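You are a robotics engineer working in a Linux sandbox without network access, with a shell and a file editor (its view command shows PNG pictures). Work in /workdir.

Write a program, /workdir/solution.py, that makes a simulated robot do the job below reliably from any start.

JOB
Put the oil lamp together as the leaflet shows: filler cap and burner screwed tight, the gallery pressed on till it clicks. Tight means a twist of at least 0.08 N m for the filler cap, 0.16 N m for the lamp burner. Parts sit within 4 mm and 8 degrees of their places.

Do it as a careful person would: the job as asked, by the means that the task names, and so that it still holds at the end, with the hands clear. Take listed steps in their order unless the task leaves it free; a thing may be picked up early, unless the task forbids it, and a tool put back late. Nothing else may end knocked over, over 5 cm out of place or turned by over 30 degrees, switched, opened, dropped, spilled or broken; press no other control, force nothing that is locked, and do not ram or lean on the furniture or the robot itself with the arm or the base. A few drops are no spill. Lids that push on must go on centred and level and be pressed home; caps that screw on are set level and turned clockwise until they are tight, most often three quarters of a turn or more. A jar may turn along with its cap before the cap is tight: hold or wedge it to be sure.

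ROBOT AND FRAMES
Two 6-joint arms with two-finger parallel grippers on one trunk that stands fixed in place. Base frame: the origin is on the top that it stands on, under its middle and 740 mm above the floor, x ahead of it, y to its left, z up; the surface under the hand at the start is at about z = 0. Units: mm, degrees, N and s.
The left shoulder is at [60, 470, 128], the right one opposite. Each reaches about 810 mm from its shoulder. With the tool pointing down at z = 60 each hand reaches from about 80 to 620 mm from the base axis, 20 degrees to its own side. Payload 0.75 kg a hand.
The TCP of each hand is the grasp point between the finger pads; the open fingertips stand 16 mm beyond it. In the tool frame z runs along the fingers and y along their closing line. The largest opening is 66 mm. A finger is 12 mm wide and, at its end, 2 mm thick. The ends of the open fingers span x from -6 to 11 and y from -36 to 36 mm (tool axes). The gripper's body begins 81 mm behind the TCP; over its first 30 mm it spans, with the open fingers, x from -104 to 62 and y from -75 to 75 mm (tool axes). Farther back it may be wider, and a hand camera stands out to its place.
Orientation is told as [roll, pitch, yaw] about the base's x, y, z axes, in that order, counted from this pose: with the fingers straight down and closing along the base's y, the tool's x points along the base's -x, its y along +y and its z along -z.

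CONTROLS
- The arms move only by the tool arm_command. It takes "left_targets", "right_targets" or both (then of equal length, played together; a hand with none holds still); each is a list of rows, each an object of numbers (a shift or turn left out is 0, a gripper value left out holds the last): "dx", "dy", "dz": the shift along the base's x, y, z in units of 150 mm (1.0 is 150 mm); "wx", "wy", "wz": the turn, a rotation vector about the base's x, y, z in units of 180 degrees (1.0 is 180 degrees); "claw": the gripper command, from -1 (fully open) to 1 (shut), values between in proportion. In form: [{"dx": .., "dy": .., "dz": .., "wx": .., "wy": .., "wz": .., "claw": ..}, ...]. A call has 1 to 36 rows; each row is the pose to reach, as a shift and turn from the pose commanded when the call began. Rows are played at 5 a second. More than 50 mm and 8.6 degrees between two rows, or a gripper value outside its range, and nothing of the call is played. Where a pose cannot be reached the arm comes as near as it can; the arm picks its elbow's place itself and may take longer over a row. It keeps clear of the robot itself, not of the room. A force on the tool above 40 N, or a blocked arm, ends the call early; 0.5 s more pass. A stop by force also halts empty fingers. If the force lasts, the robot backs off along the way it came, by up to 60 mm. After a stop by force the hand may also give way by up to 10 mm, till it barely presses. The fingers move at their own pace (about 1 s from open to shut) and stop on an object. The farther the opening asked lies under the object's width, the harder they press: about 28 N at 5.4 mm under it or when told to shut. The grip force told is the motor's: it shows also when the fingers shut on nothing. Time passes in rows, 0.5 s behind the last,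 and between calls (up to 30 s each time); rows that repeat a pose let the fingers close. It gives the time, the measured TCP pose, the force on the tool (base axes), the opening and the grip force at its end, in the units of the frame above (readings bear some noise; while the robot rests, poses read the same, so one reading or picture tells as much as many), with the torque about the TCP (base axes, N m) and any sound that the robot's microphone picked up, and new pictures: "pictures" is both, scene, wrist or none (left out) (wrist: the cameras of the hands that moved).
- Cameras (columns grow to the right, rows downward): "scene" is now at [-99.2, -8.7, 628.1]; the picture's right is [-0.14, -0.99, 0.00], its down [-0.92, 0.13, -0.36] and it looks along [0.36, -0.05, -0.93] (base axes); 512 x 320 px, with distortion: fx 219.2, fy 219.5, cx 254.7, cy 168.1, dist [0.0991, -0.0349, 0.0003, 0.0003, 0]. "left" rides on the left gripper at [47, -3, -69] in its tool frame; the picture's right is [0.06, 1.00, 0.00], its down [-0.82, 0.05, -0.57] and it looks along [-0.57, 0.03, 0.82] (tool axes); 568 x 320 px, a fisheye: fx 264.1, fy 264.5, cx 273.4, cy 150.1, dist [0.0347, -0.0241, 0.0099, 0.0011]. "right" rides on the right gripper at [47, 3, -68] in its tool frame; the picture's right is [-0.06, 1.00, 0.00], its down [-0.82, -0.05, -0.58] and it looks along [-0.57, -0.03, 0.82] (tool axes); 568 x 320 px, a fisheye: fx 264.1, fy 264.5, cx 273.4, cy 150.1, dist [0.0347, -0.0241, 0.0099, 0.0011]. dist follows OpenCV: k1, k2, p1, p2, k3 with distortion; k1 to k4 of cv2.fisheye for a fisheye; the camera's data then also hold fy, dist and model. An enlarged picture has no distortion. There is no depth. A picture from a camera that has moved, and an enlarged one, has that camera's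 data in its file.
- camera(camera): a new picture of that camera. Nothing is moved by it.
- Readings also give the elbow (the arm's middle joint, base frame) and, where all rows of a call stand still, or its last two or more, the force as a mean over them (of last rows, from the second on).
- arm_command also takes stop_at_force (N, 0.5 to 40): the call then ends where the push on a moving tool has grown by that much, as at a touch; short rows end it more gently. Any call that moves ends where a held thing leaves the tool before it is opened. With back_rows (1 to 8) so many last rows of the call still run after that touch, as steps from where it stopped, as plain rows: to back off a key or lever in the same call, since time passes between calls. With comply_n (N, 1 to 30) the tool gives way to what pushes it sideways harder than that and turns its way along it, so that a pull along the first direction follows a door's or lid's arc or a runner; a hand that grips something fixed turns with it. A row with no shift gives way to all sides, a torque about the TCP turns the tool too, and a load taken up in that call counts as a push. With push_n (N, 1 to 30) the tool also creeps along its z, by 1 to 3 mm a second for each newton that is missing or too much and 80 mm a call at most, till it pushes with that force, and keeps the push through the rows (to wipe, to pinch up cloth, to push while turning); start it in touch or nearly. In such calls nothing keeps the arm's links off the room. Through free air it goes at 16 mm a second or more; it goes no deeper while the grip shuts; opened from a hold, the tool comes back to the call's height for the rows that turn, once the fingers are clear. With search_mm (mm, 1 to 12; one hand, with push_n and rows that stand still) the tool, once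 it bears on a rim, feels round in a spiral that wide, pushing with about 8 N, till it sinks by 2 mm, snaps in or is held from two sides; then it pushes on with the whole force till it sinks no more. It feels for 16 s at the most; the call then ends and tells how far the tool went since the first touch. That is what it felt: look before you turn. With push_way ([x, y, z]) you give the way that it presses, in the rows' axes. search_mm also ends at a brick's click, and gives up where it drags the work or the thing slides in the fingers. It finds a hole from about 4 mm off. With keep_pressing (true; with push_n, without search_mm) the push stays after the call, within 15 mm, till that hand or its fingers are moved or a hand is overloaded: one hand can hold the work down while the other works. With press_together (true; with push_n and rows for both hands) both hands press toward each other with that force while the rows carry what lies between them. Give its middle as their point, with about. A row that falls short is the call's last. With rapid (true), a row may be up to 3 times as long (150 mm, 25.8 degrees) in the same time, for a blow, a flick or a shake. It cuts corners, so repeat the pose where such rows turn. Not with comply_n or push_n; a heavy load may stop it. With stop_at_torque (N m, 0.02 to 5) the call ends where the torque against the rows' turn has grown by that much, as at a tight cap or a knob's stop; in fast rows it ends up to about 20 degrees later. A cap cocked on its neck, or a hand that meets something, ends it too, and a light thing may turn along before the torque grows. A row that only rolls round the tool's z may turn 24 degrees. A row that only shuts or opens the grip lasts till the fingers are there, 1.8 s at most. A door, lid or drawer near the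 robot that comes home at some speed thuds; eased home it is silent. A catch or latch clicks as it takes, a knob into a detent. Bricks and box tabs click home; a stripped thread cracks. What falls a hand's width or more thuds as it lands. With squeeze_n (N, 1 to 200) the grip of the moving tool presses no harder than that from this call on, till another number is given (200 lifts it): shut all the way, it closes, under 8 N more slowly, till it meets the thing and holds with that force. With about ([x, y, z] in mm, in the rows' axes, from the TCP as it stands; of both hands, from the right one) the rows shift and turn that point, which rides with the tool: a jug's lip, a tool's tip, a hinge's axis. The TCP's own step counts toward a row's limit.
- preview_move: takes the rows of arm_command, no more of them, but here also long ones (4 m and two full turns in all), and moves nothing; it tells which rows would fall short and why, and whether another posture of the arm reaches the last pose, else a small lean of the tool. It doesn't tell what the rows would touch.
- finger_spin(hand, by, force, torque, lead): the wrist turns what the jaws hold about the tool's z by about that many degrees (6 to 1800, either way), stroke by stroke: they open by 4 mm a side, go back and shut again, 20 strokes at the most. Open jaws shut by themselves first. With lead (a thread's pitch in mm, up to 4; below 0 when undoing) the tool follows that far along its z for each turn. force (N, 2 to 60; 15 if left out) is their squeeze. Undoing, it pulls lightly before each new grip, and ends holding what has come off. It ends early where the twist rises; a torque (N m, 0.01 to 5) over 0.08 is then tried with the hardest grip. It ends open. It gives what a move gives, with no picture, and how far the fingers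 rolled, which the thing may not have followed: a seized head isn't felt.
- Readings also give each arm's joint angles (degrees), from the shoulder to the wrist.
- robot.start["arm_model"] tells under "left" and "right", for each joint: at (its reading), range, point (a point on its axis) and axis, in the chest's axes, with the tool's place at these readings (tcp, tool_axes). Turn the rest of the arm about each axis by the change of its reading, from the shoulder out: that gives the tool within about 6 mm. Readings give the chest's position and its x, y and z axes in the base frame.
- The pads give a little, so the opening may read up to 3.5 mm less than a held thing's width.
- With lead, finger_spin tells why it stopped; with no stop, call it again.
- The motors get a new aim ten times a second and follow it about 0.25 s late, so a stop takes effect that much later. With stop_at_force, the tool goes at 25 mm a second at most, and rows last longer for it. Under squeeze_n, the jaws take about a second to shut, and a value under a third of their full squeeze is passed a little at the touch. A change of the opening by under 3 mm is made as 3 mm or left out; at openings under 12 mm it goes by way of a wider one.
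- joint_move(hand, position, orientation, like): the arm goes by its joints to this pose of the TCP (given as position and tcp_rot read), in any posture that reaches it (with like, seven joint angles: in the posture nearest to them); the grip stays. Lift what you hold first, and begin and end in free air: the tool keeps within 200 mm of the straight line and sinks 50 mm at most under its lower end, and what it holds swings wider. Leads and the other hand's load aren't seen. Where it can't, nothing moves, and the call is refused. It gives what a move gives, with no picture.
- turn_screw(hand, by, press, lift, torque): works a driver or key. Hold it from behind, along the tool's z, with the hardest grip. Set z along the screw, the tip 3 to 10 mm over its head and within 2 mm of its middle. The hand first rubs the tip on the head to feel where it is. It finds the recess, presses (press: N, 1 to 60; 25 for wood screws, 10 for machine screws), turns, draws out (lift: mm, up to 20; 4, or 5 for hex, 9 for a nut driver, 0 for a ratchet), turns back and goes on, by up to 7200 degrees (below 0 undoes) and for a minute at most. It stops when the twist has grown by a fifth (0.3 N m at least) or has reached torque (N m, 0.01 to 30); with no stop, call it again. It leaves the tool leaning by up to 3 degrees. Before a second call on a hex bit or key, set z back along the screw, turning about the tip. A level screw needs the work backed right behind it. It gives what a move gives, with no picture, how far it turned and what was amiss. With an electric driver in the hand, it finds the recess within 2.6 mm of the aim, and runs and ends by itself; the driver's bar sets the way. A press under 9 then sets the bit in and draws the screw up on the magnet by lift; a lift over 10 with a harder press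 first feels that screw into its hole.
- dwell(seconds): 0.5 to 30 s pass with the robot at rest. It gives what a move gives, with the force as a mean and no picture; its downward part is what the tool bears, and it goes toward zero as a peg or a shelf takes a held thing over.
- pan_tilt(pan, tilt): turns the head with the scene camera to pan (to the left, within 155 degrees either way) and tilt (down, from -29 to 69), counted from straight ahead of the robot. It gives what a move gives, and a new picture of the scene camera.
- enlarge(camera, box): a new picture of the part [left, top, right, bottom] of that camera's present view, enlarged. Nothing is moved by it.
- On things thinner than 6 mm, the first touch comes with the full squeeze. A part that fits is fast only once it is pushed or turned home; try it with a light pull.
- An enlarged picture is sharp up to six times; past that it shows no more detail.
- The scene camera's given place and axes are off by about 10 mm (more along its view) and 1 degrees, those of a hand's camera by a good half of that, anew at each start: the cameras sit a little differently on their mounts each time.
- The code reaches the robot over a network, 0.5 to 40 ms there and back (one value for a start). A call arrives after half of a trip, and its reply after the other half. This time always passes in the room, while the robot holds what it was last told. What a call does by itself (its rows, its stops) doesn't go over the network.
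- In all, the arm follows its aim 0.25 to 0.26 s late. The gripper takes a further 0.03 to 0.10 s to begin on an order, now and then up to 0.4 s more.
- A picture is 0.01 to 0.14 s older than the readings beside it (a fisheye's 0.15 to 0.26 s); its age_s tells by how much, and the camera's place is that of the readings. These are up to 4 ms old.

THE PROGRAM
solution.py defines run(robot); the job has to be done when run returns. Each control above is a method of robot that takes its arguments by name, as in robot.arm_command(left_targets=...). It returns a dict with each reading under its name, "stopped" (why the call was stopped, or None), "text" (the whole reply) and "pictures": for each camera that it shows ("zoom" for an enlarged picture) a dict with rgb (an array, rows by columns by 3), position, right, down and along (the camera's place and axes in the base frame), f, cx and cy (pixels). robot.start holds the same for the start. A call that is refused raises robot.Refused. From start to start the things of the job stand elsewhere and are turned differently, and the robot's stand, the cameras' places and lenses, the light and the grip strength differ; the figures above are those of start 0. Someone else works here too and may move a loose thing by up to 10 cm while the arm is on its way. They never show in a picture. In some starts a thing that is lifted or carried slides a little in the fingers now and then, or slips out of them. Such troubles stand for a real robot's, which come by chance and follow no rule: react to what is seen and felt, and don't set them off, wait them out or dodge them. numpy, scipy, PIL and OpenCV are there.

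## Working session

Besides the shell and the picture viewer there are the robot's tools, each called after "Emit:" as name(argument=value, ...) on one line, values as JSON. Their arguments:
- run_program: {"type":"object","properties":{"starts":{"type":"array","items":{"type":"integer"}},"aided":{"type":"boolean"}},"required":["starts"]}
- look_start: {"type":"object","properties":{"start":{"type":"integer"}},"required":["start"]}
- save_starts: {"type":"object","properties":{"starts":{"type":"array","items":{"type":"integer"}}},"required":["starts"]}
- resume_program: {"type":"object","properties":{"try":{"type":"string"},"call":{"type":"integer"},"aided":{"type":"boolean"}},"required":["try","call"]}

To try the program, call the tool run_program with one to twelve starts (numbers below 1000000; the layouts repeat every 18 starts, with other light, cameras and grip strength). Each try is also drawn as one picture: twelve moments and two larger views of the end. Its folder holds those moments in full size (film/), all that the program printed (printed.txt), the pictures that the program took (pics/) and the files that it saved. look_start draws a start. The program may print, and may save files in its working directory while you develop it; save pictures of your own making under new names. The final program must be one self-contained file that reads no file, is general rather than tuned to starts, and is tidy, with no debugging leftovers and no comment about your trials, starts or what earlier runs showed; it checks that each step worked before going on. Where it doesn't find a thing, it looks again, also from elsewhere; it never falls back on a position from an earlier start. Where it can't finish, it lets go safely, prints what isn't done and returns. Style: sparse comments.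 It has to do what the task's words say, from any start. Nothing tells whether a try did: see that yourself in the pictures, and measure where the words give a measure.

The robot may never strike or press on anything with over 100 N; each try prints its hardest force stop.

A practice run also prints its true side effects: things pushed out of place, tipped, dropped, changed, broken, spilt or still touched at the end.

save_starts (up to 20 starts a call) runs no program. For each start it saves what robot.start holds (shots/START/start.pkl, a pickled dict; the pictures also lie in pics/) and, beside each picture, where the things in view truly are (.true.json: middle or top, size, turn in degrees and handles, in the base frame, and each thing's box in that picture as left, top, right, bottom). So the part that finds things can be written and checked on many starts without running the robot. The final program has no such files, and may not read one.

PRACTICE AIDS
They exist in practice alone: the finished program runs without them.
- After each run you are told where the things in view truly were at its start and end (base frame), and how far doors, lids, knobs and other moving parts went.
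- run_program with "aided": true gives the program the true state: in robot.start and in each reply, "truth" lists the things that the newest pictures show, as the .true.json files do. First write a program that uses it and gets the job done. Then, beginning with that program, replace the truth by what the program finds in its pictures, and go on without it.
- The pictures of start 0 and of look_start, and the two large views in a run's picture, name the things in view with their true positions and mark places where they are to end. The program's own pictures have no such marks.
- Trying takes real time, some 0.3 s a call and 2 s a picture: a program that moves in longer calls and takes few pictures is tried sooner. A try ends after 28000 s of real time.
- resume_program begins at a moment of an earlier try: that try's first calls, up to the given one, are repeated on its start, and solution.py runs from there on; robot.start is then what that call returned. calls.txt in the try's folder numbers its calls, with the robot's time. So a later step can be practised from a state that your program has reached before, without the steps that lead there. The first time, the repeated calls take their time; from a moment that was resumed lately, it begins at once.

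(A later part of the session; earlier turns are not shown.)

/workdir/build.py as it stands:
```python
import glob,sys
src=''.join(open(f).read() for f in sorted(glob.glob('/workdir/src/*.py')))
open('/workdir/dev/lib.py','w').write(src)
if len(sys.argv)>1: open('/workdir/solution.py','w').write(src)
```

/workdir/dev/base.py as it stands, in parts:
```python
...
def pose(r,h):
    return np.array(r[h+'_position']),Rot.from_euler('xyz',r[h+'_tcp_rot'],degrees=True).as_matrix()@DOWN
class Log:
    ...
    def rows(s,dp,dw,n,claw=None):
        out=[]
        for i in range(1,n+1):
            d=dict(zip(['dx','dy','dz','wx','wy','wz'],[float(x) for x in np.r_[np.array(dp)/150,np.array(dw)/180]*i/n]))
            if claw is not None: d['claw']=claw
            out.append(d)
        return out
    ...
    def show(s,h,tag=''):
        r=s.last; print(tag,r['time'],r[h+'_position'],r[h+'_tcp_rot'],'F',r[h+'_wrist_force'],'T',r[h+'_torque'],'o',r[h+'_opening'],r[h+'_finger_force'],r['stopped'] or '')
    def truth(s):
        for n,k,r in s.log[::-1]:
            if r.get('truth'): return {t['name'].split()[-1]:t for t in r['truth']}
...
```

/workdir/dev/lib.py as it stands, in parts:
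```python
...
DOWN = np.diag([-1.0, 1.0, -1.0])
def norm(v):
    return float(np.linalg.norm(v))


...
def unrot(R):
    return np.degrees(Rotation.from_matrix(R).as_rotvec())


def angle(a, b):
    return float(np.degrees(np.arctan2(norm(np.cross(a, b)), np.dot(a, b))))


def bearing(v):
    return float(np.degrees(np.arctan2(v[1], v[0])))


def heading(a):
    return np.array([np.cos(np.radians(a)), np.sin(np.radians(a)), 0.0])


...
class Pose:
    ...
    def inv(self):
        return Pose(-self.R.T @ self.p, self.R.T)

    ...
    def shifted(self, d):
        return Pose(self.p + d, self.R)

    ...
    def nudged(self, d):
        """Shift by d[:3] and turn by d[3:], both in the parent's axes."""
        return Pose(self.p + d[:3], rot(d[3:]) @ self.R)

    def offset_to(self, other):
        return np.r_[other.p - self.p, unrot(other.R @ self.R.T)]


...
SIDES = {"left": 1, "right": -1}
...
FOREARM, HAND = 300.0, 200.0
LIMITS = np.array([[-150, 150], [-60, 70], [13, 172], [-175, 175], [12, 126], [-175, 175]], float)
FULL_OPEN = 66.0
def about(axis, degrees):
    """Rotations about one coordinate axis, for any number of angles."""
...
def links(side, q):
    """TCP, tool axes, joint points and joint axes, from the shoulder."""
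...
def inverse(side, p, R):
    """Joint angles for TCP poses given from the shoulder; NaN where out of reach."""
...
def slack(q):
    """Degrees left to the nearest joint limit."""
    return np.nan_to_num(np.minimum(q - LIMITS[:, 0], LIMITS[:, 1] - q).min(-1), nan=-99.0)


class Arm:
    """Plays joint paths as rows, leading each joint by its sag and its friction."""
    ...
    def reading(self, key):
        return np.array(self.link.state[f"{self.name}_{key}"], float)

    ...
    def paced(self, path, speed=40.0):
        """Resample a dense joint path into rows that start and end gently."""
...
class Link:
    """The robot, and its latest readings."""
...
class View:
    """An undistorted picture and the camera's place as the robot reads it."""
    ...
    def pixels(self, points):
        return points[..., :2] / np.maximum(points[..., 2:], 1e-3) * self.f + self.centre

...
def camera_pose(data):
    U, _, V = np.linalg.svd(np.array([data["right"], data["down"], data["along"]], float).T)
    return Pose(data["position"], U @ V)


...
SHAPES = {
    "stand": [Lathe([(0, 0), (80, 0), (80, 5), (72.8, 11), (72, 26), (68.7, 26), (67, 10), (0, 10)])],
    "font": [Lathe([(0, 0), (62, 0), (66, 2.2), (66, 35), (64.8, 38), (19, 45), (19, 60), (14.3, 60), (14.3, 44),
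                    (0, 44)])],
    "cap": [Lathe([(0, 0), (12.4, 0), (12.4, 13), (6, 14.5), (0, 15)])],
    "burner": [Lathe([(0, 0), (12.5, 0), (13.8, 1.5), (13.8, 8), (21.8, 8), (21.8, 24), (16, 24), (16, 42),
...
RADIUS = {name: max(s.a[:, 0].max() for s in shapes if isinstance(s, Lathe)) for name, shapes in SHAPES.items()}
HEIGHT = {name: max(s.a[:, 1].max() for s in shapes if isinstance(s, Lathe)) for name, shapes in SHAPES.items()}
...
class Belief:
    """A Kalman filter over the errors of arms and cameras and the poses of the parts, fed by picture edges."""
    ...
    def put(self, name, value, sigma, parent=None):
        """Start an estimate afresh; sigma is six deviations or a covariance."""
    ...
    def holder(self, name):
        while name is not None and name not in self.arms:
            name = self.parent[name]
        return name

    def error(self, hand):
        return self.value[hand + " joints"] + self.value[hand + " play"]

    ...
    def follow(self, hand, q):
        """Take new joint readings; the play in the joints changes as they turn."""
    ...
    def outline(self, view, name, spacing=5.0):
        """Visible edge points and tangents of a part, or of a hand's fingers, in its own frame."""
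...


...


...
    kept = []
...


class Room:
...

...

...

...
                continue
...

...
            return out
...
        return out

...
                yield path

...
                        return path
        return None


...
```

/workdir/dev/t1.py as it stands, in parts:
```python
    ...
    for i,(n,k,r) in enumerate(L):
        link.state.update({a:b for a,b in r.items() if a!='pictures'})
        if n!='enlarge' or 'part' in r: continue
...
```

```bash
cd /workdir
cat > src/50_room.py <<'E'


# ---------------------------------------------------------------- keeping clear

def rod(a, b, r0, r1, count):
    return np.linspace(np.r_[a, r0], np.r_[b, r1], count)


def distance_table(shapes):
    """Signed distance to a part over (radius, height), at 0.5 mm."""
    solid = np.zeros((640, 300), np.uint8)
    for shape in shapes:
        if isinstance(shape, Lathe) and not shape.at.any():
            cv2.fillPoly(solid, [np.round((shape.a + [0, 70]) * 2).astype(np.int32)], 1)
    return (cv2.distanceTransform(1 - solid, cv2.DIST_L2, 5) - cv2.distanceTransform(solid, cv2.DIST_L2, 5)) / 2


TABLES = {name: distance_table(shapes) for name, shapes in SHAPES.items()}
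PALM = np.vstack([rod((0, -58, -98), (0, 58, -98), 23, 23, 7), rod((0, 0, -125), (0, 0, -200), 30, 34, 4),
                  rod((48, 0, -72), (25, 0, -100), 15, 10, 3),
                  *[rod((-30, y, -115), (-84, y, -115), 22, 22, 3) for y in (-12, 12)]])
FIXTURES = np.vstack([rod((0, 0, 10), (0, 0, 50), 50, 45, 3), rod((0, 0, 70), (-130, 0, 640), 36, 36, 20),
                      *[rod((60, y, 15), (60, y, 100), 80, 65, 3) for y in (-470, 470)],
                      *[rod((-40, y, 10), (-130, y, 10), 60, 60, 3) for y in (-470, 470)]])


def hand_balls(opening):
    """The gripper as balls (x, y, z, radius) in the tool's frame."""
    y = opening / 2
    finger = np.vstack([rod((-2, y + 1.5, 14.5), (-6, y + 5, -15), 1.5, 4, 6),
                        rod((7, y + 1.5, 14.5), (13, y + 5, -15), 1.5, 4, 6),
                        rod((-2, y + 9, -28), (-3, y + 15, -70), 9, 15, 3),
                        rod((14, y + 9, -28), (16, y + 15, -70), 9, 15, 3)])
    return np.vstack([finger, finger * [1, -1, 1, 1], PALM])


def part_balls(name):
    """Points on a part's outside, in its own frame."""
    profile = SHAPES[name][0].a
    rim = cv2.convexHull(np.vstack([profile, profile * [0, 1]]).astype(np.float32))[:, 0]
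    rim = np.vstack([np.linspace(a, b, int(norm(b - a) / 20) + 1, endpoint=False)
                     for a, b in zip(rim, np.roll(rim, -1, 0))])
    kept = []
    for r, z in rim[np.argsort(-rim[:, 0] + 0.01 * rim[:, 1])]:
        if r > 1 and all(np.hypot(r - a, z - b) > 8 for a, b in kept):
            kept.append((r, z))
    return np.array([np.r_[r * heading(a) + z * Z, 1] for r, z in kept
                     for a in np.linspace(0, 360, int(r / 3) + 6, endpoint=False)])


class Room:
    """Clearances, and paths that keep them."""

    def __init__(self, belief):
        self.belief = belief
        self.furniture = []

    def balls(self, hand, q, opening, carried=()):
        """Centres and radii of an arm's balls at joint readings q; carried is (name, pose in the tool) pairs."""
        B = self.belief
        local = np.vstack([hand_balls(opening)] + [np.c_[pose @ b[:, :3], b[:, 3]]
                                                   for name, pose in carried for b in [part_balls(name)]])
        tcp, R, points, _ = links(SIDES[hand], np.atleast_2d(q) + B.error(hand))
        f = np.linspace(0, 1, 7)[:-1, None]
        elbow, wrist = points[:, None, 2], points[:, None, 3]
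        centres = np.concatenate([tcp[:, None] + local[:, :3] @ np.swapaxes(R, 1, 2),
                                  elbow + f * (wrist - elbow), elbow * (1 - f[1:4])], 1)
        return B.value[hand + " base"] @ centres, np.r_[local[:, 3], [42] * 6, [35] * 3]

    def distance(self, points, skip=(), table=True):
        """Distance from points to the nearest thing, up to 60 mm."""
        B = self.belief
        flat = points.reshape(-1, 3)
        d = np.minimum(60.0, flat[:, 2] if table else np.full(len(flat), 60.0))
        for name in B.parts:
            if name in skip or B.holder(name):
                continue
            local = B.pose(name).inv @ flat
            r = np.hypot(local[:, 0], local[:, 1])
            near = np.flatnonzero((r < RADIUS[name] + 60) & (local[:, 2] > -60) & (local[:, 2] < HEIGHT[name] + 60))
            at = np.round(np.c_[local[near, 2] + 70, r[near]] * 2).astype(int)
            d[near] = np.minimum(d[near], TABLES[name][at[:, 0], at[:, 1]])
        for pose, half in self.furniture:
            out = np.abs(pose.inv @ flat) - half
            d = np.minimum(d, np.linalg.norm(np.maximum(out, 0), axis=1) + np.minimum(out.max(1), 0))
        return d.reshape(points.shape[:-1])

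    def clearance(self, hand, q, opening, carried=(), skip=(), table=True):
        """The least clearance of an arm at each set of joint readings."""
        q = np.atleast_2d(q)
        valid = slack(q) > 0
        out = np.full(len(q), -99.0)
        if not valid.any():
            return out
        centres, radii = self.balls(hand, q[valid], opening, carried)
        d = self.distance(centres, skip, table)
        d = np.where(d < 60, d - radii, 60).min(1)
        other = self.belief.arms["left" if hand == "right" else "right"]
        places, sizes = self.balls(other.name, other.q, other.opening)
        solid = np.vstack([FIXTURES, np.c_[places[0], sizes + 10][sizes > 12]])
        reach, sizes = centres[:, :-4], radii[:-4]
        low, high = reach.min((0, 1)) - 70, reach.max((0, 1)) + 70
        for ball in solid[((solid[:, :3] + solid[:, 3:] > low) & (solid[:, :3] - solid[:, 3:] < high)).all(1)]:
            d = np.minimum(d, (np.linalg.norm(reach - ball[:3], axis=2) - sizes).min(1) - ball[3])
        out[valid] = d
        return out

    def routes(self, hand, start, goal, level):
        """Joint paths from start to goal, the low and direct ones first."""
        side = SIDES[hand]
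        (_, R0, a, _), (_, R1, b, _) = links(side, start), links(side, goal)
        ends = np.array([[bearing(w), np.hypot(w[0], w[1]), w[2]] for w in (a[3], b[3])])
        turn = unrot(R1 @ R0.T)[2] if level else 0
        turn += 360 * round((side * (goal[5] - start[5] - goal[0] + start[0]) - turn) / 360)
        rest = unrot(about(2, -turn) @ R1 @ R0.T)
        t = np.r_[np.zeros(6), np.linspace(0, 1, 41), np.ones(6)]
        R = about(2, turn * t) @ Rotation.from_rotvec(np.radians(rest) * t[:, None]).as_matrix() @ R0
        low = ends[:, 2].min()
        options = [(rise, reach) for rise in (0, 30, 60, 100, 140, 190, 250) for reach in (600, 430, 340, 250)]
        for rise, reach in sorted(options, key=lambda o: o[0] + 0.5 * max(0, ends[:, 1].max() - o[1])):
            up = ends.copy()
            up[:, 2] = np.maximum(up[:, 2], low + rise)
            up[:, 1] = np.minimum(up[:, 1], reach)
            far = np.linalg.norm(ends[:, 1:], axis=1).clip(595, 605)
            up[:, 1] = np.minimum(up[:, 1], np.sqrt(np.maximum(far ** 2 - up[:, 2] ** 2, 1)))
            az, r, z = np.vstack([np.linspace(ends[0], up[0], 7)[:-1], np.linspace(*up, 41),
                                  np.linspace(up[1], ends[1], 7)[1:]]).T
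            wrist = np.c_[r * np.cos(np.radians(az)), r * np.sin(np.radians(az)), z]
            path = inverse(side, wrist + HAND * R[..., 2], R)
            if not level:
                down = path[:, 1] + path[:, 2]
                pitch = start[[1, 2, 4]].sum() * (1 - t) + goal[[1, 2, 4]].sum() * t - down
                path[:, 3:] = start[3:] + t[:, None] * (goal - start)[3:]
                path[:, 4] = np.clip(pitch, min(start[4], goal[4], 20), max(start[4], goal[4], 122))
            if np.all(slack(path) > min(1, slack(start) - 0.5)) and np.abs(np.diff(path, axis=0)).max() < 30:
                yield path

    def route(self, hand, start, goal, opening, carried=(), margin=18.0):
        """The first clear path; one that keeps the load level if there is any."""
        for share in (1.0, 0.4):
            for level in (True, False) if carried else (False, True):
                for path in self.routes(hand, start, goal, level):
                    clear = self.clearance(hand, np.clip(path, LIMITS[:, 0] + 0.01, LIMITS[:, 1] - 0.01),
                                           opening, carried)
                    tcp = links(SIDES[hand], path)[0]
                    steps = np.linalg.norm(np.diff(tcp, axis=0), axis=1) + np.abs(np.diff(path[:, 5]))
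                    way = np.r_[0, np.cumsum(steps)]
                    ramp = np.minimum(clear[0] + 0.1 * share * way, clear[-1] + 0.1 * share * (way[-1] - way))
                    if np.all(clear > np.minimum(margin * share, ramp) - 2):
                        return path
        return None
E
cat > src/60_hands.py <<'E'


# ---------------------------------------------------------------- looking and moving

class Trouble(Exception):
    """A step did not go as it should."""


class Dropped(Trouble):
    """The part is no longer between the fingers."""


def tool_axes(yaw, tilt=0.0):
    """Fingers down, leaning away from the hand's camera by tilt."""
    return about(2, yaw) @ about(1, -np.asarray(tilt, float)) @ DOWN


def raw_pixels(lens, points):
    """Pixels in a camera's own picture of points in its frame."""
    r = np.maximum(np.hypot(points[..., 0], points[..., 1]), 1e-9)
    k = lens["dist"]
    if lens["model"] == "fisheye":
        t = np.arctan2(r, points[..., 2])
        bent = t * (1 + k[0] * t ** 2 + k[1] * t ** 4 + k[2] * t ** 6 + k[3] * t ** 8)
    else:
        t = np.minimum(r / np.maximum(points[..., 2], 1e-3), 1.7)
        bent = t * (1 + k[0] * t ** 2 + k[1] * t ** 4)
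    return points[..., :2] * (bent / r)[..., None] * [lens["f"], lens["fy"]] + [lens["cx"], lens["cy"]]


class Hands:
    def __init__(self, robot):
        self.link = Link(robot)
        self.lens = dict(robot.start["pictures"])
        self.head = camera_pose(self.lens["scene"])
        self.arms = {name: Arm(self.link, name) for name in SIDES}
        self.belief = Belief(self.link, self.arms)
        self.room = Room(self.belief)

    def pose(self, name):
        for hand, arm in self.arms.items():
            self.belief.follow(hand, arm.q)
        return self.belief.pose(name)

    def eye(self, camera):
        self.pose("left")
        return self.belief.eye(camera, self.head)

    def turn_head(self, pan, tilt):
        reply = self.link.call("pan_tilt", pan=float(pan), tilt=float(np.clip(tilt, -25, 69)))
        self.head = camera_pose(reply["pictures"]["scene"])

    def picture(self, camera, centre, half):
        """An enlarged picture round centre, both in units of the distance along the view."""
        lens = self.lens[camera]
        size = np.array(lens["rgb"].shape[1::-1])
        half = max(half, (42 if camera == "scene" else 46) / lens["f"])
        left, mid, right = raw_pixels(lens, np.array([[centre[0] + s * half, centre[1], 1.0] for s in (-1, 0, 1)]))
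        tall = 0.3 * (right[0] - left[0]) if camera == "scene" else 5
        low = np.clip([left[0], mid[1] - tall], 0, size - 10)
        high = np.clip([right[0], mid[1] + tall], low + 10, size)
        reply = self.link.call("enlarge", camera=camera, box=[float(x) for x in (*low, *high)])
        return View(camera, reply["pictures"]["zoom"])

    def picture_of(self, camera, points, border=12.0):
        Q = self.eye(camera).inv @ np.asarray(points, float)
        Q[:, 2] = np.maximum(Q[:, 2], 20)
        flat = np.clip(Q[:, :2] / Q[:, 2:], -1.3, 1.3)
        extent = np.ptp(flat, axis=0) / 2 + border / Q[:, 2].mean()
        return self.picture(camera, (flat.min(0) + flat.max(0)) / 2,
                            max(extent[0], extent[1] * (1.6 if camera == "scene" else 1)))

    def look(self, camera, *names, border=12.0):
        """Enlarge these parts, update from all that shows, and return the shares of edges found."""
        points = np.vstack([self.pose(name) @ part_balls(name)[:, :3] for name in names])
        return self.observe(self.picture_of(camera, points, border))

    def survey(self, hand):
        return self.observe(self.picture(hand, (0.0, -0.25), 1.05))

    def observe(self, view, names=None):
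        return self.belief.observe(view, self.belief.parts if names is None else names)

    def carried(self, hand):
        B = self.belief
        return [(name, B.value[name]) for name in B.parts if B.parent[name] == hand]

    def joints(self, hand, pose):
        return self.belief.joints(hand, pose.p, pose.R)

    def play(self, hand, path, **options):
        stopped = self.arms[hand].play(path, **options)
        if stopped:
            print(f"The {hand} arm stopped: {stopped}")
            raise Trouble(stopped)

    def travel(self, hand, goal, opening=None, hold=3):
        """Go round everything to a pose, or to joint readings."""
        arm = self.arms[hand]
        q = self.joints(hand, goal) if isinstance(goal, Pose) else goal
        carried = self.carried(hand)
        path = None if slack(q) <= 0 else self.room.route(hand, arm.q, q, max(arm.opening, opening or 0), carried)
        if path is None:
            raise Trouble(f"no clear way for the {hand} arm")
        self.play(hand, arm.paced(path, 26 if carried else 42), hold=hold, opening=opening)

    def straight(self, hand, goal):
        start = self.pose(hand)
        d = start.offset_to(goal)
        poses = [start.nudged(d * t) for t in np.linspace(0, 1, 13)[1:]]
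        path = self.belief.joints(hand, np.array([p.p for p in poses]), np.array([p.R for p in poses]))
        if slack(path).min() < -1:
            raise Trouble(f"out of the {hand} arm's reach")
        return path

    def glide(self, hand, goal, speed=10.0, **options):
        self.play(hand, self.arms[hand].paced(self.straight(hand, goal), speed), **options)

    def park(self, hand):
        self.travel(hand, Pose((210, 460 * SIDES[hand], 270), tool_axes(0)), opening=FULL_OPEN, hold=0)

    def calibrate(self, hand, count=5):
        """Learn the arm's errors from wide pictures of the parts, taken in varied postures."""
        B, arm = self.belief, self.arms[hand]
        self.observe(self.picture(hand, (0.0, 0.0), 0.8), [hand])
        rng = np.random.default_rng(1)
        places = np.array([B.pose(name).p for name in B.parts])
        worth = np.array([RADIUS[name] ** 0.5 for name in B.parts])
        n = 1500
        p = np.c_[rng.uniform(60, 480, n), arm.side * rng.uniform(-40, 400, n), rng.uniform(130, 260, n)]
        R = tool_axes(rng.uniform(-180, 180, n), rng.choice([0, 0, -25, 25], n))
        q = B.joints(hand, p, R)
        eye = B.value[hand + " eye"]
        Q = (places - (p + R @ eye.p)[:, None]) @ (R @ eye.R)
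        u, v = Q[..., 0] / Q[..., 2], Q[..., 1] / Q[..., 2]
        seen = (Q[..., 2] > 0) & (np.abs(u) < 0.85) & (v > -1.1) & ((v < -0.3) | ((np.abs(u) < 0.25) & (v < 0.5)))
        merit = np.log(1e-3 + (seen * worth / np.linalg.norm(Q, axis=2).clip(250)).sum(1))
        usable = (slack(q) > 8) & (seen.sum(1) >= 3)
        usable[usable] = self.room.clearance(hand, q[usable], FULL_OPEN) > 45
        q, merit, done = q[usable], merit[usable], []
        while len(done) < count and len(q):
            novelty = np.min([np.linalg.norm((q - d) / [25, 25, 30, 25, 30, 70], axis=1) for d in done or [q * 0]], 0)
            i = np.argmax(merit + 0.6 * novelty.clip(0, 3) * bool(done) - np.abs(q - arm.q).max(1) / 250)
            path = self.room.route(hand, arm.q, q[i], FULL_OPEN, margin=40)
            if path is not None:
                self.play(hand, arm.paced(path), hold=3)
                if sum(share > 0.5 for share in self.survey(hand).values()) >= 2:
                    done.append(q[i])
            q, merit = np.delete(q, i, 0), np.delete(merit, i)
E
cat > dev/harness.py <<'E'
import sys,os,pickle,time,copy
import lib
from lib import *
np.set_printoptions(precision=1,suppress=True,linewidth=200)
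class Spy:
    def __init__(s,robot,n=0):
        s.r=robot; s.start=robot.start; s.Refused=robot.Refused; s.n=n; s.truth={}; s.note(robot.start); s.f=open('calls.log','w'); s.last=robot.start
    def note(s,r):
        for t in r.get('truth') or []: s.truth[t['name'].split()[-1]]=t
    def __getattr__(s,name):
        def call(**k):
            r=getattr(s.r,name)(**k); s.note(r)
            if 'time' in r: s.n+=1; s.last=r
            h=k.get('hand') or ('left' if 'left_targets' in k else 'right' if 'right_targets' in k else None)
            o={a:(len(b) if 'targets' in a else b) for a,b in k.items()}
            extra=[l for l in r['text'].split('\n') if not l.startswith(('left_','right_','chest','head pan','time:','pictures','truth'))] if 'time' in r else ''
            print(s.n,name,o,*([r['time'],r[h+'_position'],r[h+'_tcp_rot'],'F',r[h+'_wrist_force'],'T',r[h+'_torque'],'o',r[h+'_opening'],r[h+'_finger_force']] if h else []),extra,file=s.f,flush=True)
            s.extra=extra
            if extra and getattr(s,'loud',True): print('   >>',s.n,name,' | '.join(extra)[:400])
            return r
        return call
def overlay(B,v,names,shares):
    im=v.rgb.copy(); eye=B.eye(v.camera,v.given)
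    for n in names:
        P,T=B.outline(v,n,7)
        for p in v.pixels((eye.inv@B.pose(n))@P): cv2.circle(im,tuple(np.round(p*8).astype(int)),7,(255,0,255) if shares.get(n,0)>=.4 else (255,0,0),-1,cv2.LINE_AA,3)
    cv2.putText(im,' '.join(f'{a[:3]}{b*100:.0f}' for a,b in shares.items()),(2,14),0,.45,(255,255,0))
    return im
def make(Base):
  class Dev(Base):
    nov=0; keep=True
    def observe(s,v,names=None,**k):
        B=s.belief; os.makedirs('ov',exist_ok=True); s.nov+=1
        if s.keep:
            o=copy.copy(v); del o.layers,o.tint
            pickle.dump((o,names,dict(B.value),dict(B.parent),dict(B.slot),B.P.copy(),dict(B.posture),B.mount,{a:b for a,b in s.link.state.items() if a!='pictures'}),open(f'ov/{s.nov:03d}.pkl','wb'))
        sh=super().observe(v,names,**k)
        cv2.imwrite(f'ov/{s.nov:03d}.jpg',overlay(B,v,B.parts if names is None else names,sh)[...,::-1])
        print(f'   ov{s.nov} {v.camera} f{v.f:.0f}',' '.join(f'{a[:3]}{b*100:.0f}' for a,b in sh.items()),file=s.link.robot.f,flush=True)
        return sh
    def from_truth(s):
        T=s.link.robot.truth
        for n in SHAPES:
            if n in T and n!='burner': s.belief.put(n,Pose(np.r_[T[n]['centre'][:2],0]),[1,1,.01,.01,.01,.01])
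        t=T['block']; s.room.furniture.append((Pose(t['centre'],about(2,t['yaw'])),np.array(t['size'])/2))
        t=T['leaflet']; s.room.furniture.append((Pose(t['centre'],about(2,t['yaw'])),np.array(t['size'])/2))
        t=T['burner']; s.room.furniture.append((Pose(t['centre']),np.array([35,35,30])))
    def say(s,h,tag=''):
        a=s.arms[h]; p=s.pose(h); print(f'[{s.link.robot.n}] {tag}',p.p,'tilt %.1f'%angle(p.axis,-Z),'F',a.reading('wrist_force'),'T',a.reading('torque').round(2).tolist(),'o',a.opening,a.reading('finger_force'))
    def true(s,*names):
        r=s.link.call('camera',camera='scene'); T=s.link.robot.truth
        for n in names:
            t=T[n]; est=''
            if n in s.belief.value: p=s.pose(n); est=f"est {p@(Z*HEIGHT[n]/2)} tilt {angle(p.axis,Z):.1f}"
            print('   truth',n,t['centre'],'yaw',t['yaw'],'tilt',t['tilt'],t['foot_top_z'],est)
    def checkpoint(s,name):
        spy=s.link.robot; s.link.robot=None
        pickle.dump((s.__dict__,spy.n,spy.truth),open(f'ck_{name}.pkl','wb')); s.link.robot=spy; print('CHECKPOINT',name,'call',spy.n,'time',s.link.state['time'])
    @classmethod
    def resume(c,robot,path):
        s=c.__new__(c); d,n,T=pickle.load(open('/workdir/runs/'+path,'rb')); s.__dict__.update(d); s.link.robot=Spy(robot,n); s.link.robot.truth={**T,**s.link.robot.truth}
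        s.link.state.update({k:v for k,v in robot.start.items() if k!='pictures'}); return s
  return Dev
E
cat > dev/mont.py <<'E'
import sys,cv2,numpy as np,glob
run=sys.argv[1]; w=int(sys.argv[2]); fs=[]
for a in sys.argv[3:]:
    if a[0].isdigit() and '.' not in a:
        lo,_,hi=a.partition('-'); fs+=[f'/workdir/runs/{run}/ov/{i:03d}.jpg' for i in range(int(lo),int(hi or lo)+1)]
    else: fs+=sorted(glob.glob(f'/workdir/runs/{run}/{a}'))
ims=[]
for f in fs:
    im=cv2.imread(f)
    if im is None: continue
    s=w/max(im.shape[:2]); im=cv2.resize(im,None,fx=s,fy=s,interpolation=cv2.INTER_AREA if s<1 else cv2.INTER_CUBIC); cv2.putText(im,f.split('/')[-1][:-4],(2,im.shape[0]-5),0,.5,(0,255,255)); ims.append(im)
n=max(1,min(len(ims),1750//w)); rows=[]
for j in range(0,len(ims),n):
    r=ims[j:j+n]; h=max(i.shape[0] for i in r); row=np.zeros((h,n*w,3),np.uint8)
    for k,i in enumerate(r): row[:i.shape[0],k*w:k*w+i.shape[1]]=i
    rows.append(row)
cv2.imwrite('/workdir/pics/a.png',np.vstack(rows))
E
python3 build.py
cat > solution.py <<'E'
import sys; sys.path.insert(0,'/workdir/dev')
from harness import *
def run(robot):
    J=make(Hands)(Spy(robot)); J.from_truth(); B=J.belief
    for h in SIDES: J.park(h)
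    J.turn_head(0,62)
    for c in((-.4,-.3),(.4,-.3),(-.4,.2),(.4,.2)): print(J.observe(J.picture('scene',c,.55)))
    for h in SIDES:
        J.calibrate(h); J.park(h)
    J.checkpoint('cal')
    rng=np.random.default_rng(0)
    for h in SIDES:
        st=J.pose('stand').p
        for k in range(3):
            g=Pose(st+[*rng.normal(size=2)*20,70],tool_axes(rng.uniform(-90,90)))
            J.travel(h,g.shifted(Z*40)); print('travel',J.pose(h).offset_to(g.shifted(Z*40)))
            for dz in(25,12,0):
                J.glide(h,g.shifted(Z*dz),5); print('  glide',dz,J.pose(h).offset_to(g.shifted(Z*dz)),J.arms[h].reading('wrist_force'))
            for i in range(2):
                J.glide(h,g,5); print('  trim',J.pose(h).offset_to(g))
            J.glide(h,g.shifted(Z*40),10); print('  up',J.pose(h).offset_to(g.shifted(Z*40)))
        J.park(h)
    J.travel('left',Pose((260,250,230),tool_axes(-90,50)))
    for i,yaw in enumerate((0,90)):
        J.travel('right',Pose((260,-120,190),tool_axes(yaw)))
        t=J.pose('right'); v=J.picture_of('left',t@np.array([[0,0,16],[0,0,-230]]),30); J.pose('left')
        eye=J.eye('left'); im=cv2.resize(v.rgb,None,fx=1.5,fy=1.5); im=(255*(im/255.)**.6).astype(np.uint8)
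        b=hand_balls(66); Q=(eye.inv@t)@b[:,:3]
        for u,r in zip(v.pixels(Q)*1.5,b[:,3]*v.f/Q[:,2]*1.5): cv2.circle(im,tuple(u.round().astype(int)),int(r),(255,0,255),1)
        cv2.imwrite(f'g{i}.png',im[::-1,::-1,::-1])
    J.park('right'); J.travel('left',Pose((300,250,200),tool_axes(-135,45)))
    v=J.picture_of('left',[[0,0,0],[-60,0,330]],30); eye=J.eye('left'); im=cv2.resize(v.rgb,None,fx=1.5,fy=1.5); b=FIXTURES; Q=eye.inv@b[:,:3]
    for u,r in zip(v.pixels(Q)*1.5,b[:,3]*v.f/Q[:,2]*1.5):
        if 0<r<300: cv2.circle(im,tuple(u.round().astype(int)),int(r),(255,0,255),1)
    cv2.imwrite('g2.png',im[::-1,::-1,::-1])
E
```

```text
(no output)
```

Emit:
run_program(starts=[0], aided=true)

```text
start 0: the program ran to its end; ended at 171 s after 84 calls; force stops 0; side effects: none; picture: runs/008_start0/film.png
truly, at the start (base frame, mm): iron lamp stand middle [244.0, -6.0, 13.0], turned -98.0 degrees; brass lamp font middle [114.0, 200.0, 30.0], turned -25.0 degrees; shade ring middle [308.0, 244.0, 6.0], turned -100.0 degrees; round wick middle [99.0, -141.0, 13.0], turned -26.0 degrees; flame spreader middle [379.0, -199.0, 16.0], turned 174.0 degrees; glass chimney middle [92.0, -231.0, 75.0], turned -21.0 degrees; green lamp shade middle [352.0, -330.0, 44.0], turned 121.0 degrees; filler cap middle [367.0, -88.0, 8.0], turned 21.0 degrees; lamp burner middle [235.0, -176.0, 14.0], turned 160.0 degrees; chimney gallery middle [212.0, -393.0, 14.0], turned -97.0 degrees; drilled block middle [383.0, 80.0, 10.0], turned -90.0 degrees; oil lamp leaflet middle [554.0, 183.0, 133.0], turned -94.0 degrees
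truly, at the end (base frame, mm): iron lamp stand middle [244.0, -6.0, 13.0], turned -98.0 degrees; brass lamp font middle [114.0, 200.0, 30.0], turned -25.0 degrees; shade ring middle [308.0, 244.0, 6.0], turned -100.0 degrees; round wick middle [99.0, -141.0, 13.0], turned -26.0 degrees; flame spreader middle [379.0, -199.0, 16.0], turned 174.0 degrees; glass chimney middle [92.0, -231.0, 75.0], turned -21.0 degrees; green lamp shade middle [352.0, -330.0, 44.0], turned 121.0 degrees; filler cap middle [367.0, -88.0, 8.0], turned 21.0 degrees; lamp burner middle [235.0, -176.0, 14.0], turned 160.0 degrees; chimney gallery middle [212.0, -393.0, 14.0], turned -97.0 degrees; drilled block middle [383.0, 80.0, 10.0], turned -90.0 degrees; oil lamp leaflet middle [554.0, 183.0, 133.0], turned -94.0 degrees
 0.1 -0.1]
   >> 45 arm_command right joints allow a turn about the tool's z of: [10.0, -330.0]
  up [ 0.6 -0.6 -0.3  0.1 -0.1  0. ]
   >> 46 arm_command right joints allow a turn about the tool's z of: [140.0, -200.0]
travel [-1.3 -1.2 -1.4 -0.4  0.3  0.1]
   >> 47 arm_command right joints allow a turn about the tool's z of: [140.0, -200.0]
  glide 25 [ 1.1  0.5  0.4  0.2  0.1 -0.1] [1.7 1.3 3.1]
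   >> 48 arm_command right joints allow a turn about the tool's z of: [140.0, -200.0]
  glide 12 [ 0.7 -0.2  0.5  0.2 -0.4 -0.3] [0.2 1.9 3.7]
   >> 49 arm_command right joints allow a turn about the tool's z of: [140.0, -210.0]
  glide 0 [-1.6  0.2 -1.3 -0.1  0.3  0.5] [0.3 2.2 3.3]
   >> 50 arm_command right joints allow a turn about the tool's z of: [140.0, -200.0]
  trim [ 0.8 -0.2  1.   0.  -0.3 -0.2]
   >> 51 arm_command right joints allow a turn about the tool's z of: [140.0, -210.0]
  trim [ 0.5  1.4  1.1  0.4 -0.1 -0.2]
   >> 52 arm_command right joints allow a turn about the tool's z of: [140.0, -210.0]
  up [-0.4  1.   1.4  0.4  0.3  0.3]
   >> 53 arm_command right joints allow a turn about the tool's z of: [110.0, -230.0]
travel [ 1.2 -0.1 -1.6  0.   0.1 -0.4]
   >> 54 arm_command right joints allow a turn about the tool's z of: [110.0, -230.0]
  glide 25 [-1.2 -0.6 -0.1 -0.3  0.1 -0. ] [1.4 2.  3.3]
   >> 55 arm_command right joints allow a turn about the tool's z of: [110.0, -240.0]
  glide 12 [-0.3  0.1 -0.3 -0.3  0.1  0.3] [0.3 1.6 3.1]
   >> 56 arm_command right joints allow a turn about the tool's z of: [110.0, -230.0]
  glide 0 [ 0.4 -0.   0.6  0.1 -0.2 -0.2] [-0.2  0.9  2.4]
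   >> 57 arm_command right joints allow a turn about the tool's z of: [110.0, -240.0]
  trim [ 0.4  0.2  1.   0.1  0.2 -0.2]
   >> 58 arm_command right joints allow a turn about the tool's z of: [110.0, -240.0]
  trim [ 1.3  0.1 -1.3  0.  -0.3  0.1]
   >> 59 arm_command right joints allow a turn about the tool's z of: [110.0, -230.0]
  up [-0.7  0.3  0.9  0.   0.1  0. ]
   >> 60 arm_command right joints allow a turn about the tool's z of: [170.0, -180.0]
   >> 61 arm_command left joints allow a turn about the tool's z of: [80.0, -260.0]
   >> 62 arm_command right joints allow a turn about the tool's z of: [110.0, -230.0]
   >> 63 arm_command right joints allow a turn about the tool's z of: [200.0, -140.0]
   >> 64 arm_command right joints allow a turn about the tool's z of: [170.0, -180.0]
   >> 65 arm_command left joints allow a turn about the tool's z of: [50.0, -290.0]
```

```bash
cd /workdir && ls -la . src dev runs && wc -l src/*.py dev/*.py
```

```text
.:
total 48
drwxr-xr-x  8 agent agent 4096 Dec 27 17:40 .
drwxr-xr-x 22 root  root  4096 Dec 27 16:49 ..
-rw-r--r--  1 agent agent  199 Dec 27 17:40 build.py
drwxr-xr-x  3 agent agent 4096 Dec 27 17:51 dev
drwxr-xr-x  2 agent agent 4096 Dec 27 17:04 pics
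drwxr-xr-x 11 agent agent 4096 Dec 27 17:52 runs
drwxr-xr-x 20 agent agent 4096 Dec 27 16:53 shots
-rw-r--r--  1 agent agent 2038 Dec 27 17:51 solution.py
drwxr-xr-x  2 agent agent 4096 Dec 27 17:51 src
drwxr-xr-x  3 agent agent 4096 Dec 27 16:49 start0
-rw-r--r--  1 agent agent  848 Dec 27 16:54 tab.py

dev:
total 30388
drwxr-xr-x 3 agent agent    4096 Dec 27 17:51 .
drwxr-xr-x 8 agent agent    4096 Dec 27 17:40 ..
drwxr-xr-x 2 agent agent    4096 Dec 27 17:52 __pycache__
-rw-r--r-- 1 agent agent     537 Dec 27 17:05 an1.py
-rw-r--r-- 1 agent agent     905 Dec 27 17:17 an2.py
-rw-r--r-- 1 agent agent     462 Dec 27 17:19 an3.py
-rw-r--r-- 1 agent agent    3155 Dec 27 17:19 an4.py
-rw-r--r-- 1 agent agent    4405 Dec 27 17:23 an5.py
-rw-r--r-- 1 agent agent    2315 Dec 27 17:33 an6.py
-rw-r--r-- 1 agent agent     823 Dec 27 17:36 an7.py
-rw-r--r-- 1 agent agent    1083 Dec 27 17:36 an8.py
-rw-r--r-- 1 agent agent    1211 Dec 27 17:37 an9.py
-rw-r--r-- 1 agent agent    4384 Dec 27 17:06 base.py
-rw-r--r-- 1 agent agent 7744054 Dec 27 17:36 fing_0left.npz
-rw-r--r-- 1 agent agent 7744054 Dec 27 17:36 fing_0right.npz
-rw-r--r-- 1 agent agent 7744054 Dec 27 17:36 fing_10left.npz
-rw-r--r-- 1 agent agent 7744054 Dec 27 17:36 fing_10right.npz
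-rw-r--r-- 1 agent agent    4725 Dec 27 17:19 fitlib.py
-rw-r--r-- 1 agent agent    4034 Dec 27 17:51 harness.py
-rw-r--r-- 1 agent agent   46574 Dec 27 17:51 lib.py
-rw-r--r-- 1 agent agent     882 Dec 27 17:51 mont.py
-rw-r--r-- 1 agent agent    1025 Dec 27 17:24 prof.py
-rw-r--r-- 1 agent agent    1399 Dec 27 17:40 t1.py

runs:
total 44
drwxr-xr-x 11 agent agent 4096 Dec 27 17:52 .
drwxr-xr-x  8 agent agent 4096 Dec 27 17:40 ..
drwxr-xr-x  3 agent agent 4096 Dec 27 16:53 002_start1
drwxr-xr-x  4 agent agent 4096 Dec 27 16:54 003_start0
drwxr-xr-x  4 agent agent 4096 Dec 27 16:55 004_start0
drwxr-xr-x  4 agent agent 4096 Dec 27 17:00 005_start0
drwxr-xr-x  4 agent agent 4096 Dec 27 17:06 006_start0
drwxr-xr-x  4 agent agent 4096 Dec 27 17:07 006_start10
drwxr-xr-x  4 agent agent 4096 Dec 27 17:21 007_start0
drwxr-xr-x  4 agent agent 4096 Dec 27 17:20 007_start10
drwxr-xr-x  5 agent agent 4096 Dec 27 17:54 008_start0

src:
total 64
drwxr-xr-x 2 agent agent  4096 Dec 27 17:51 .
drwxr-xr-x 8 agent agent  4096 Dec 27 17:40 ..
-rw-r--r-- 1 agent agent  2000 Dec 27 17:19 10_geom.py
-rw-r--r-- 1 agent agent  7568 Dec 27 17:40 20_arm.py
-rw-r--r-- 1 agent agent  7564 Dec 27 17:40 30_vision.py
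-rw-r--r-- 1 agent agent  1989 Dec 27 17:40 35_parts.py
-rw-r--r-- 1 agent agent 12058 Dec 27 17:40 40_belief.py
-rw-r--r-- 1 agent agent  8381 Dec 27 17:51 50_room.py
-rw-r--r-- 1 agent agent  7014 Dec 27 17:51 60_hands.py
    80 src/10_geom.py
   179 src/20_arm.py
   153 src/30_vision.py
    27 src/35_parts.py
   237 src/40_belief.py
   151 src/50_room.py
   149 src/60_hands.py
    12 dev/an1.py
    17 dev/an2.py
     7 dev/an3.py
    50 dev/an4.py
    66 dev/an5.py
    36 dev/an6.py
    13 dev/an7.py
    11 dev/an8.py
    22 dev/an9.py
    88 dev/base.py
    77 dev/fitlib.py
    63 dev/harness.py
   976 dev/lib.py
    17 dev/mont.py
    11 dev/prof.py
    23 dev/t1.py
  2465 total
```

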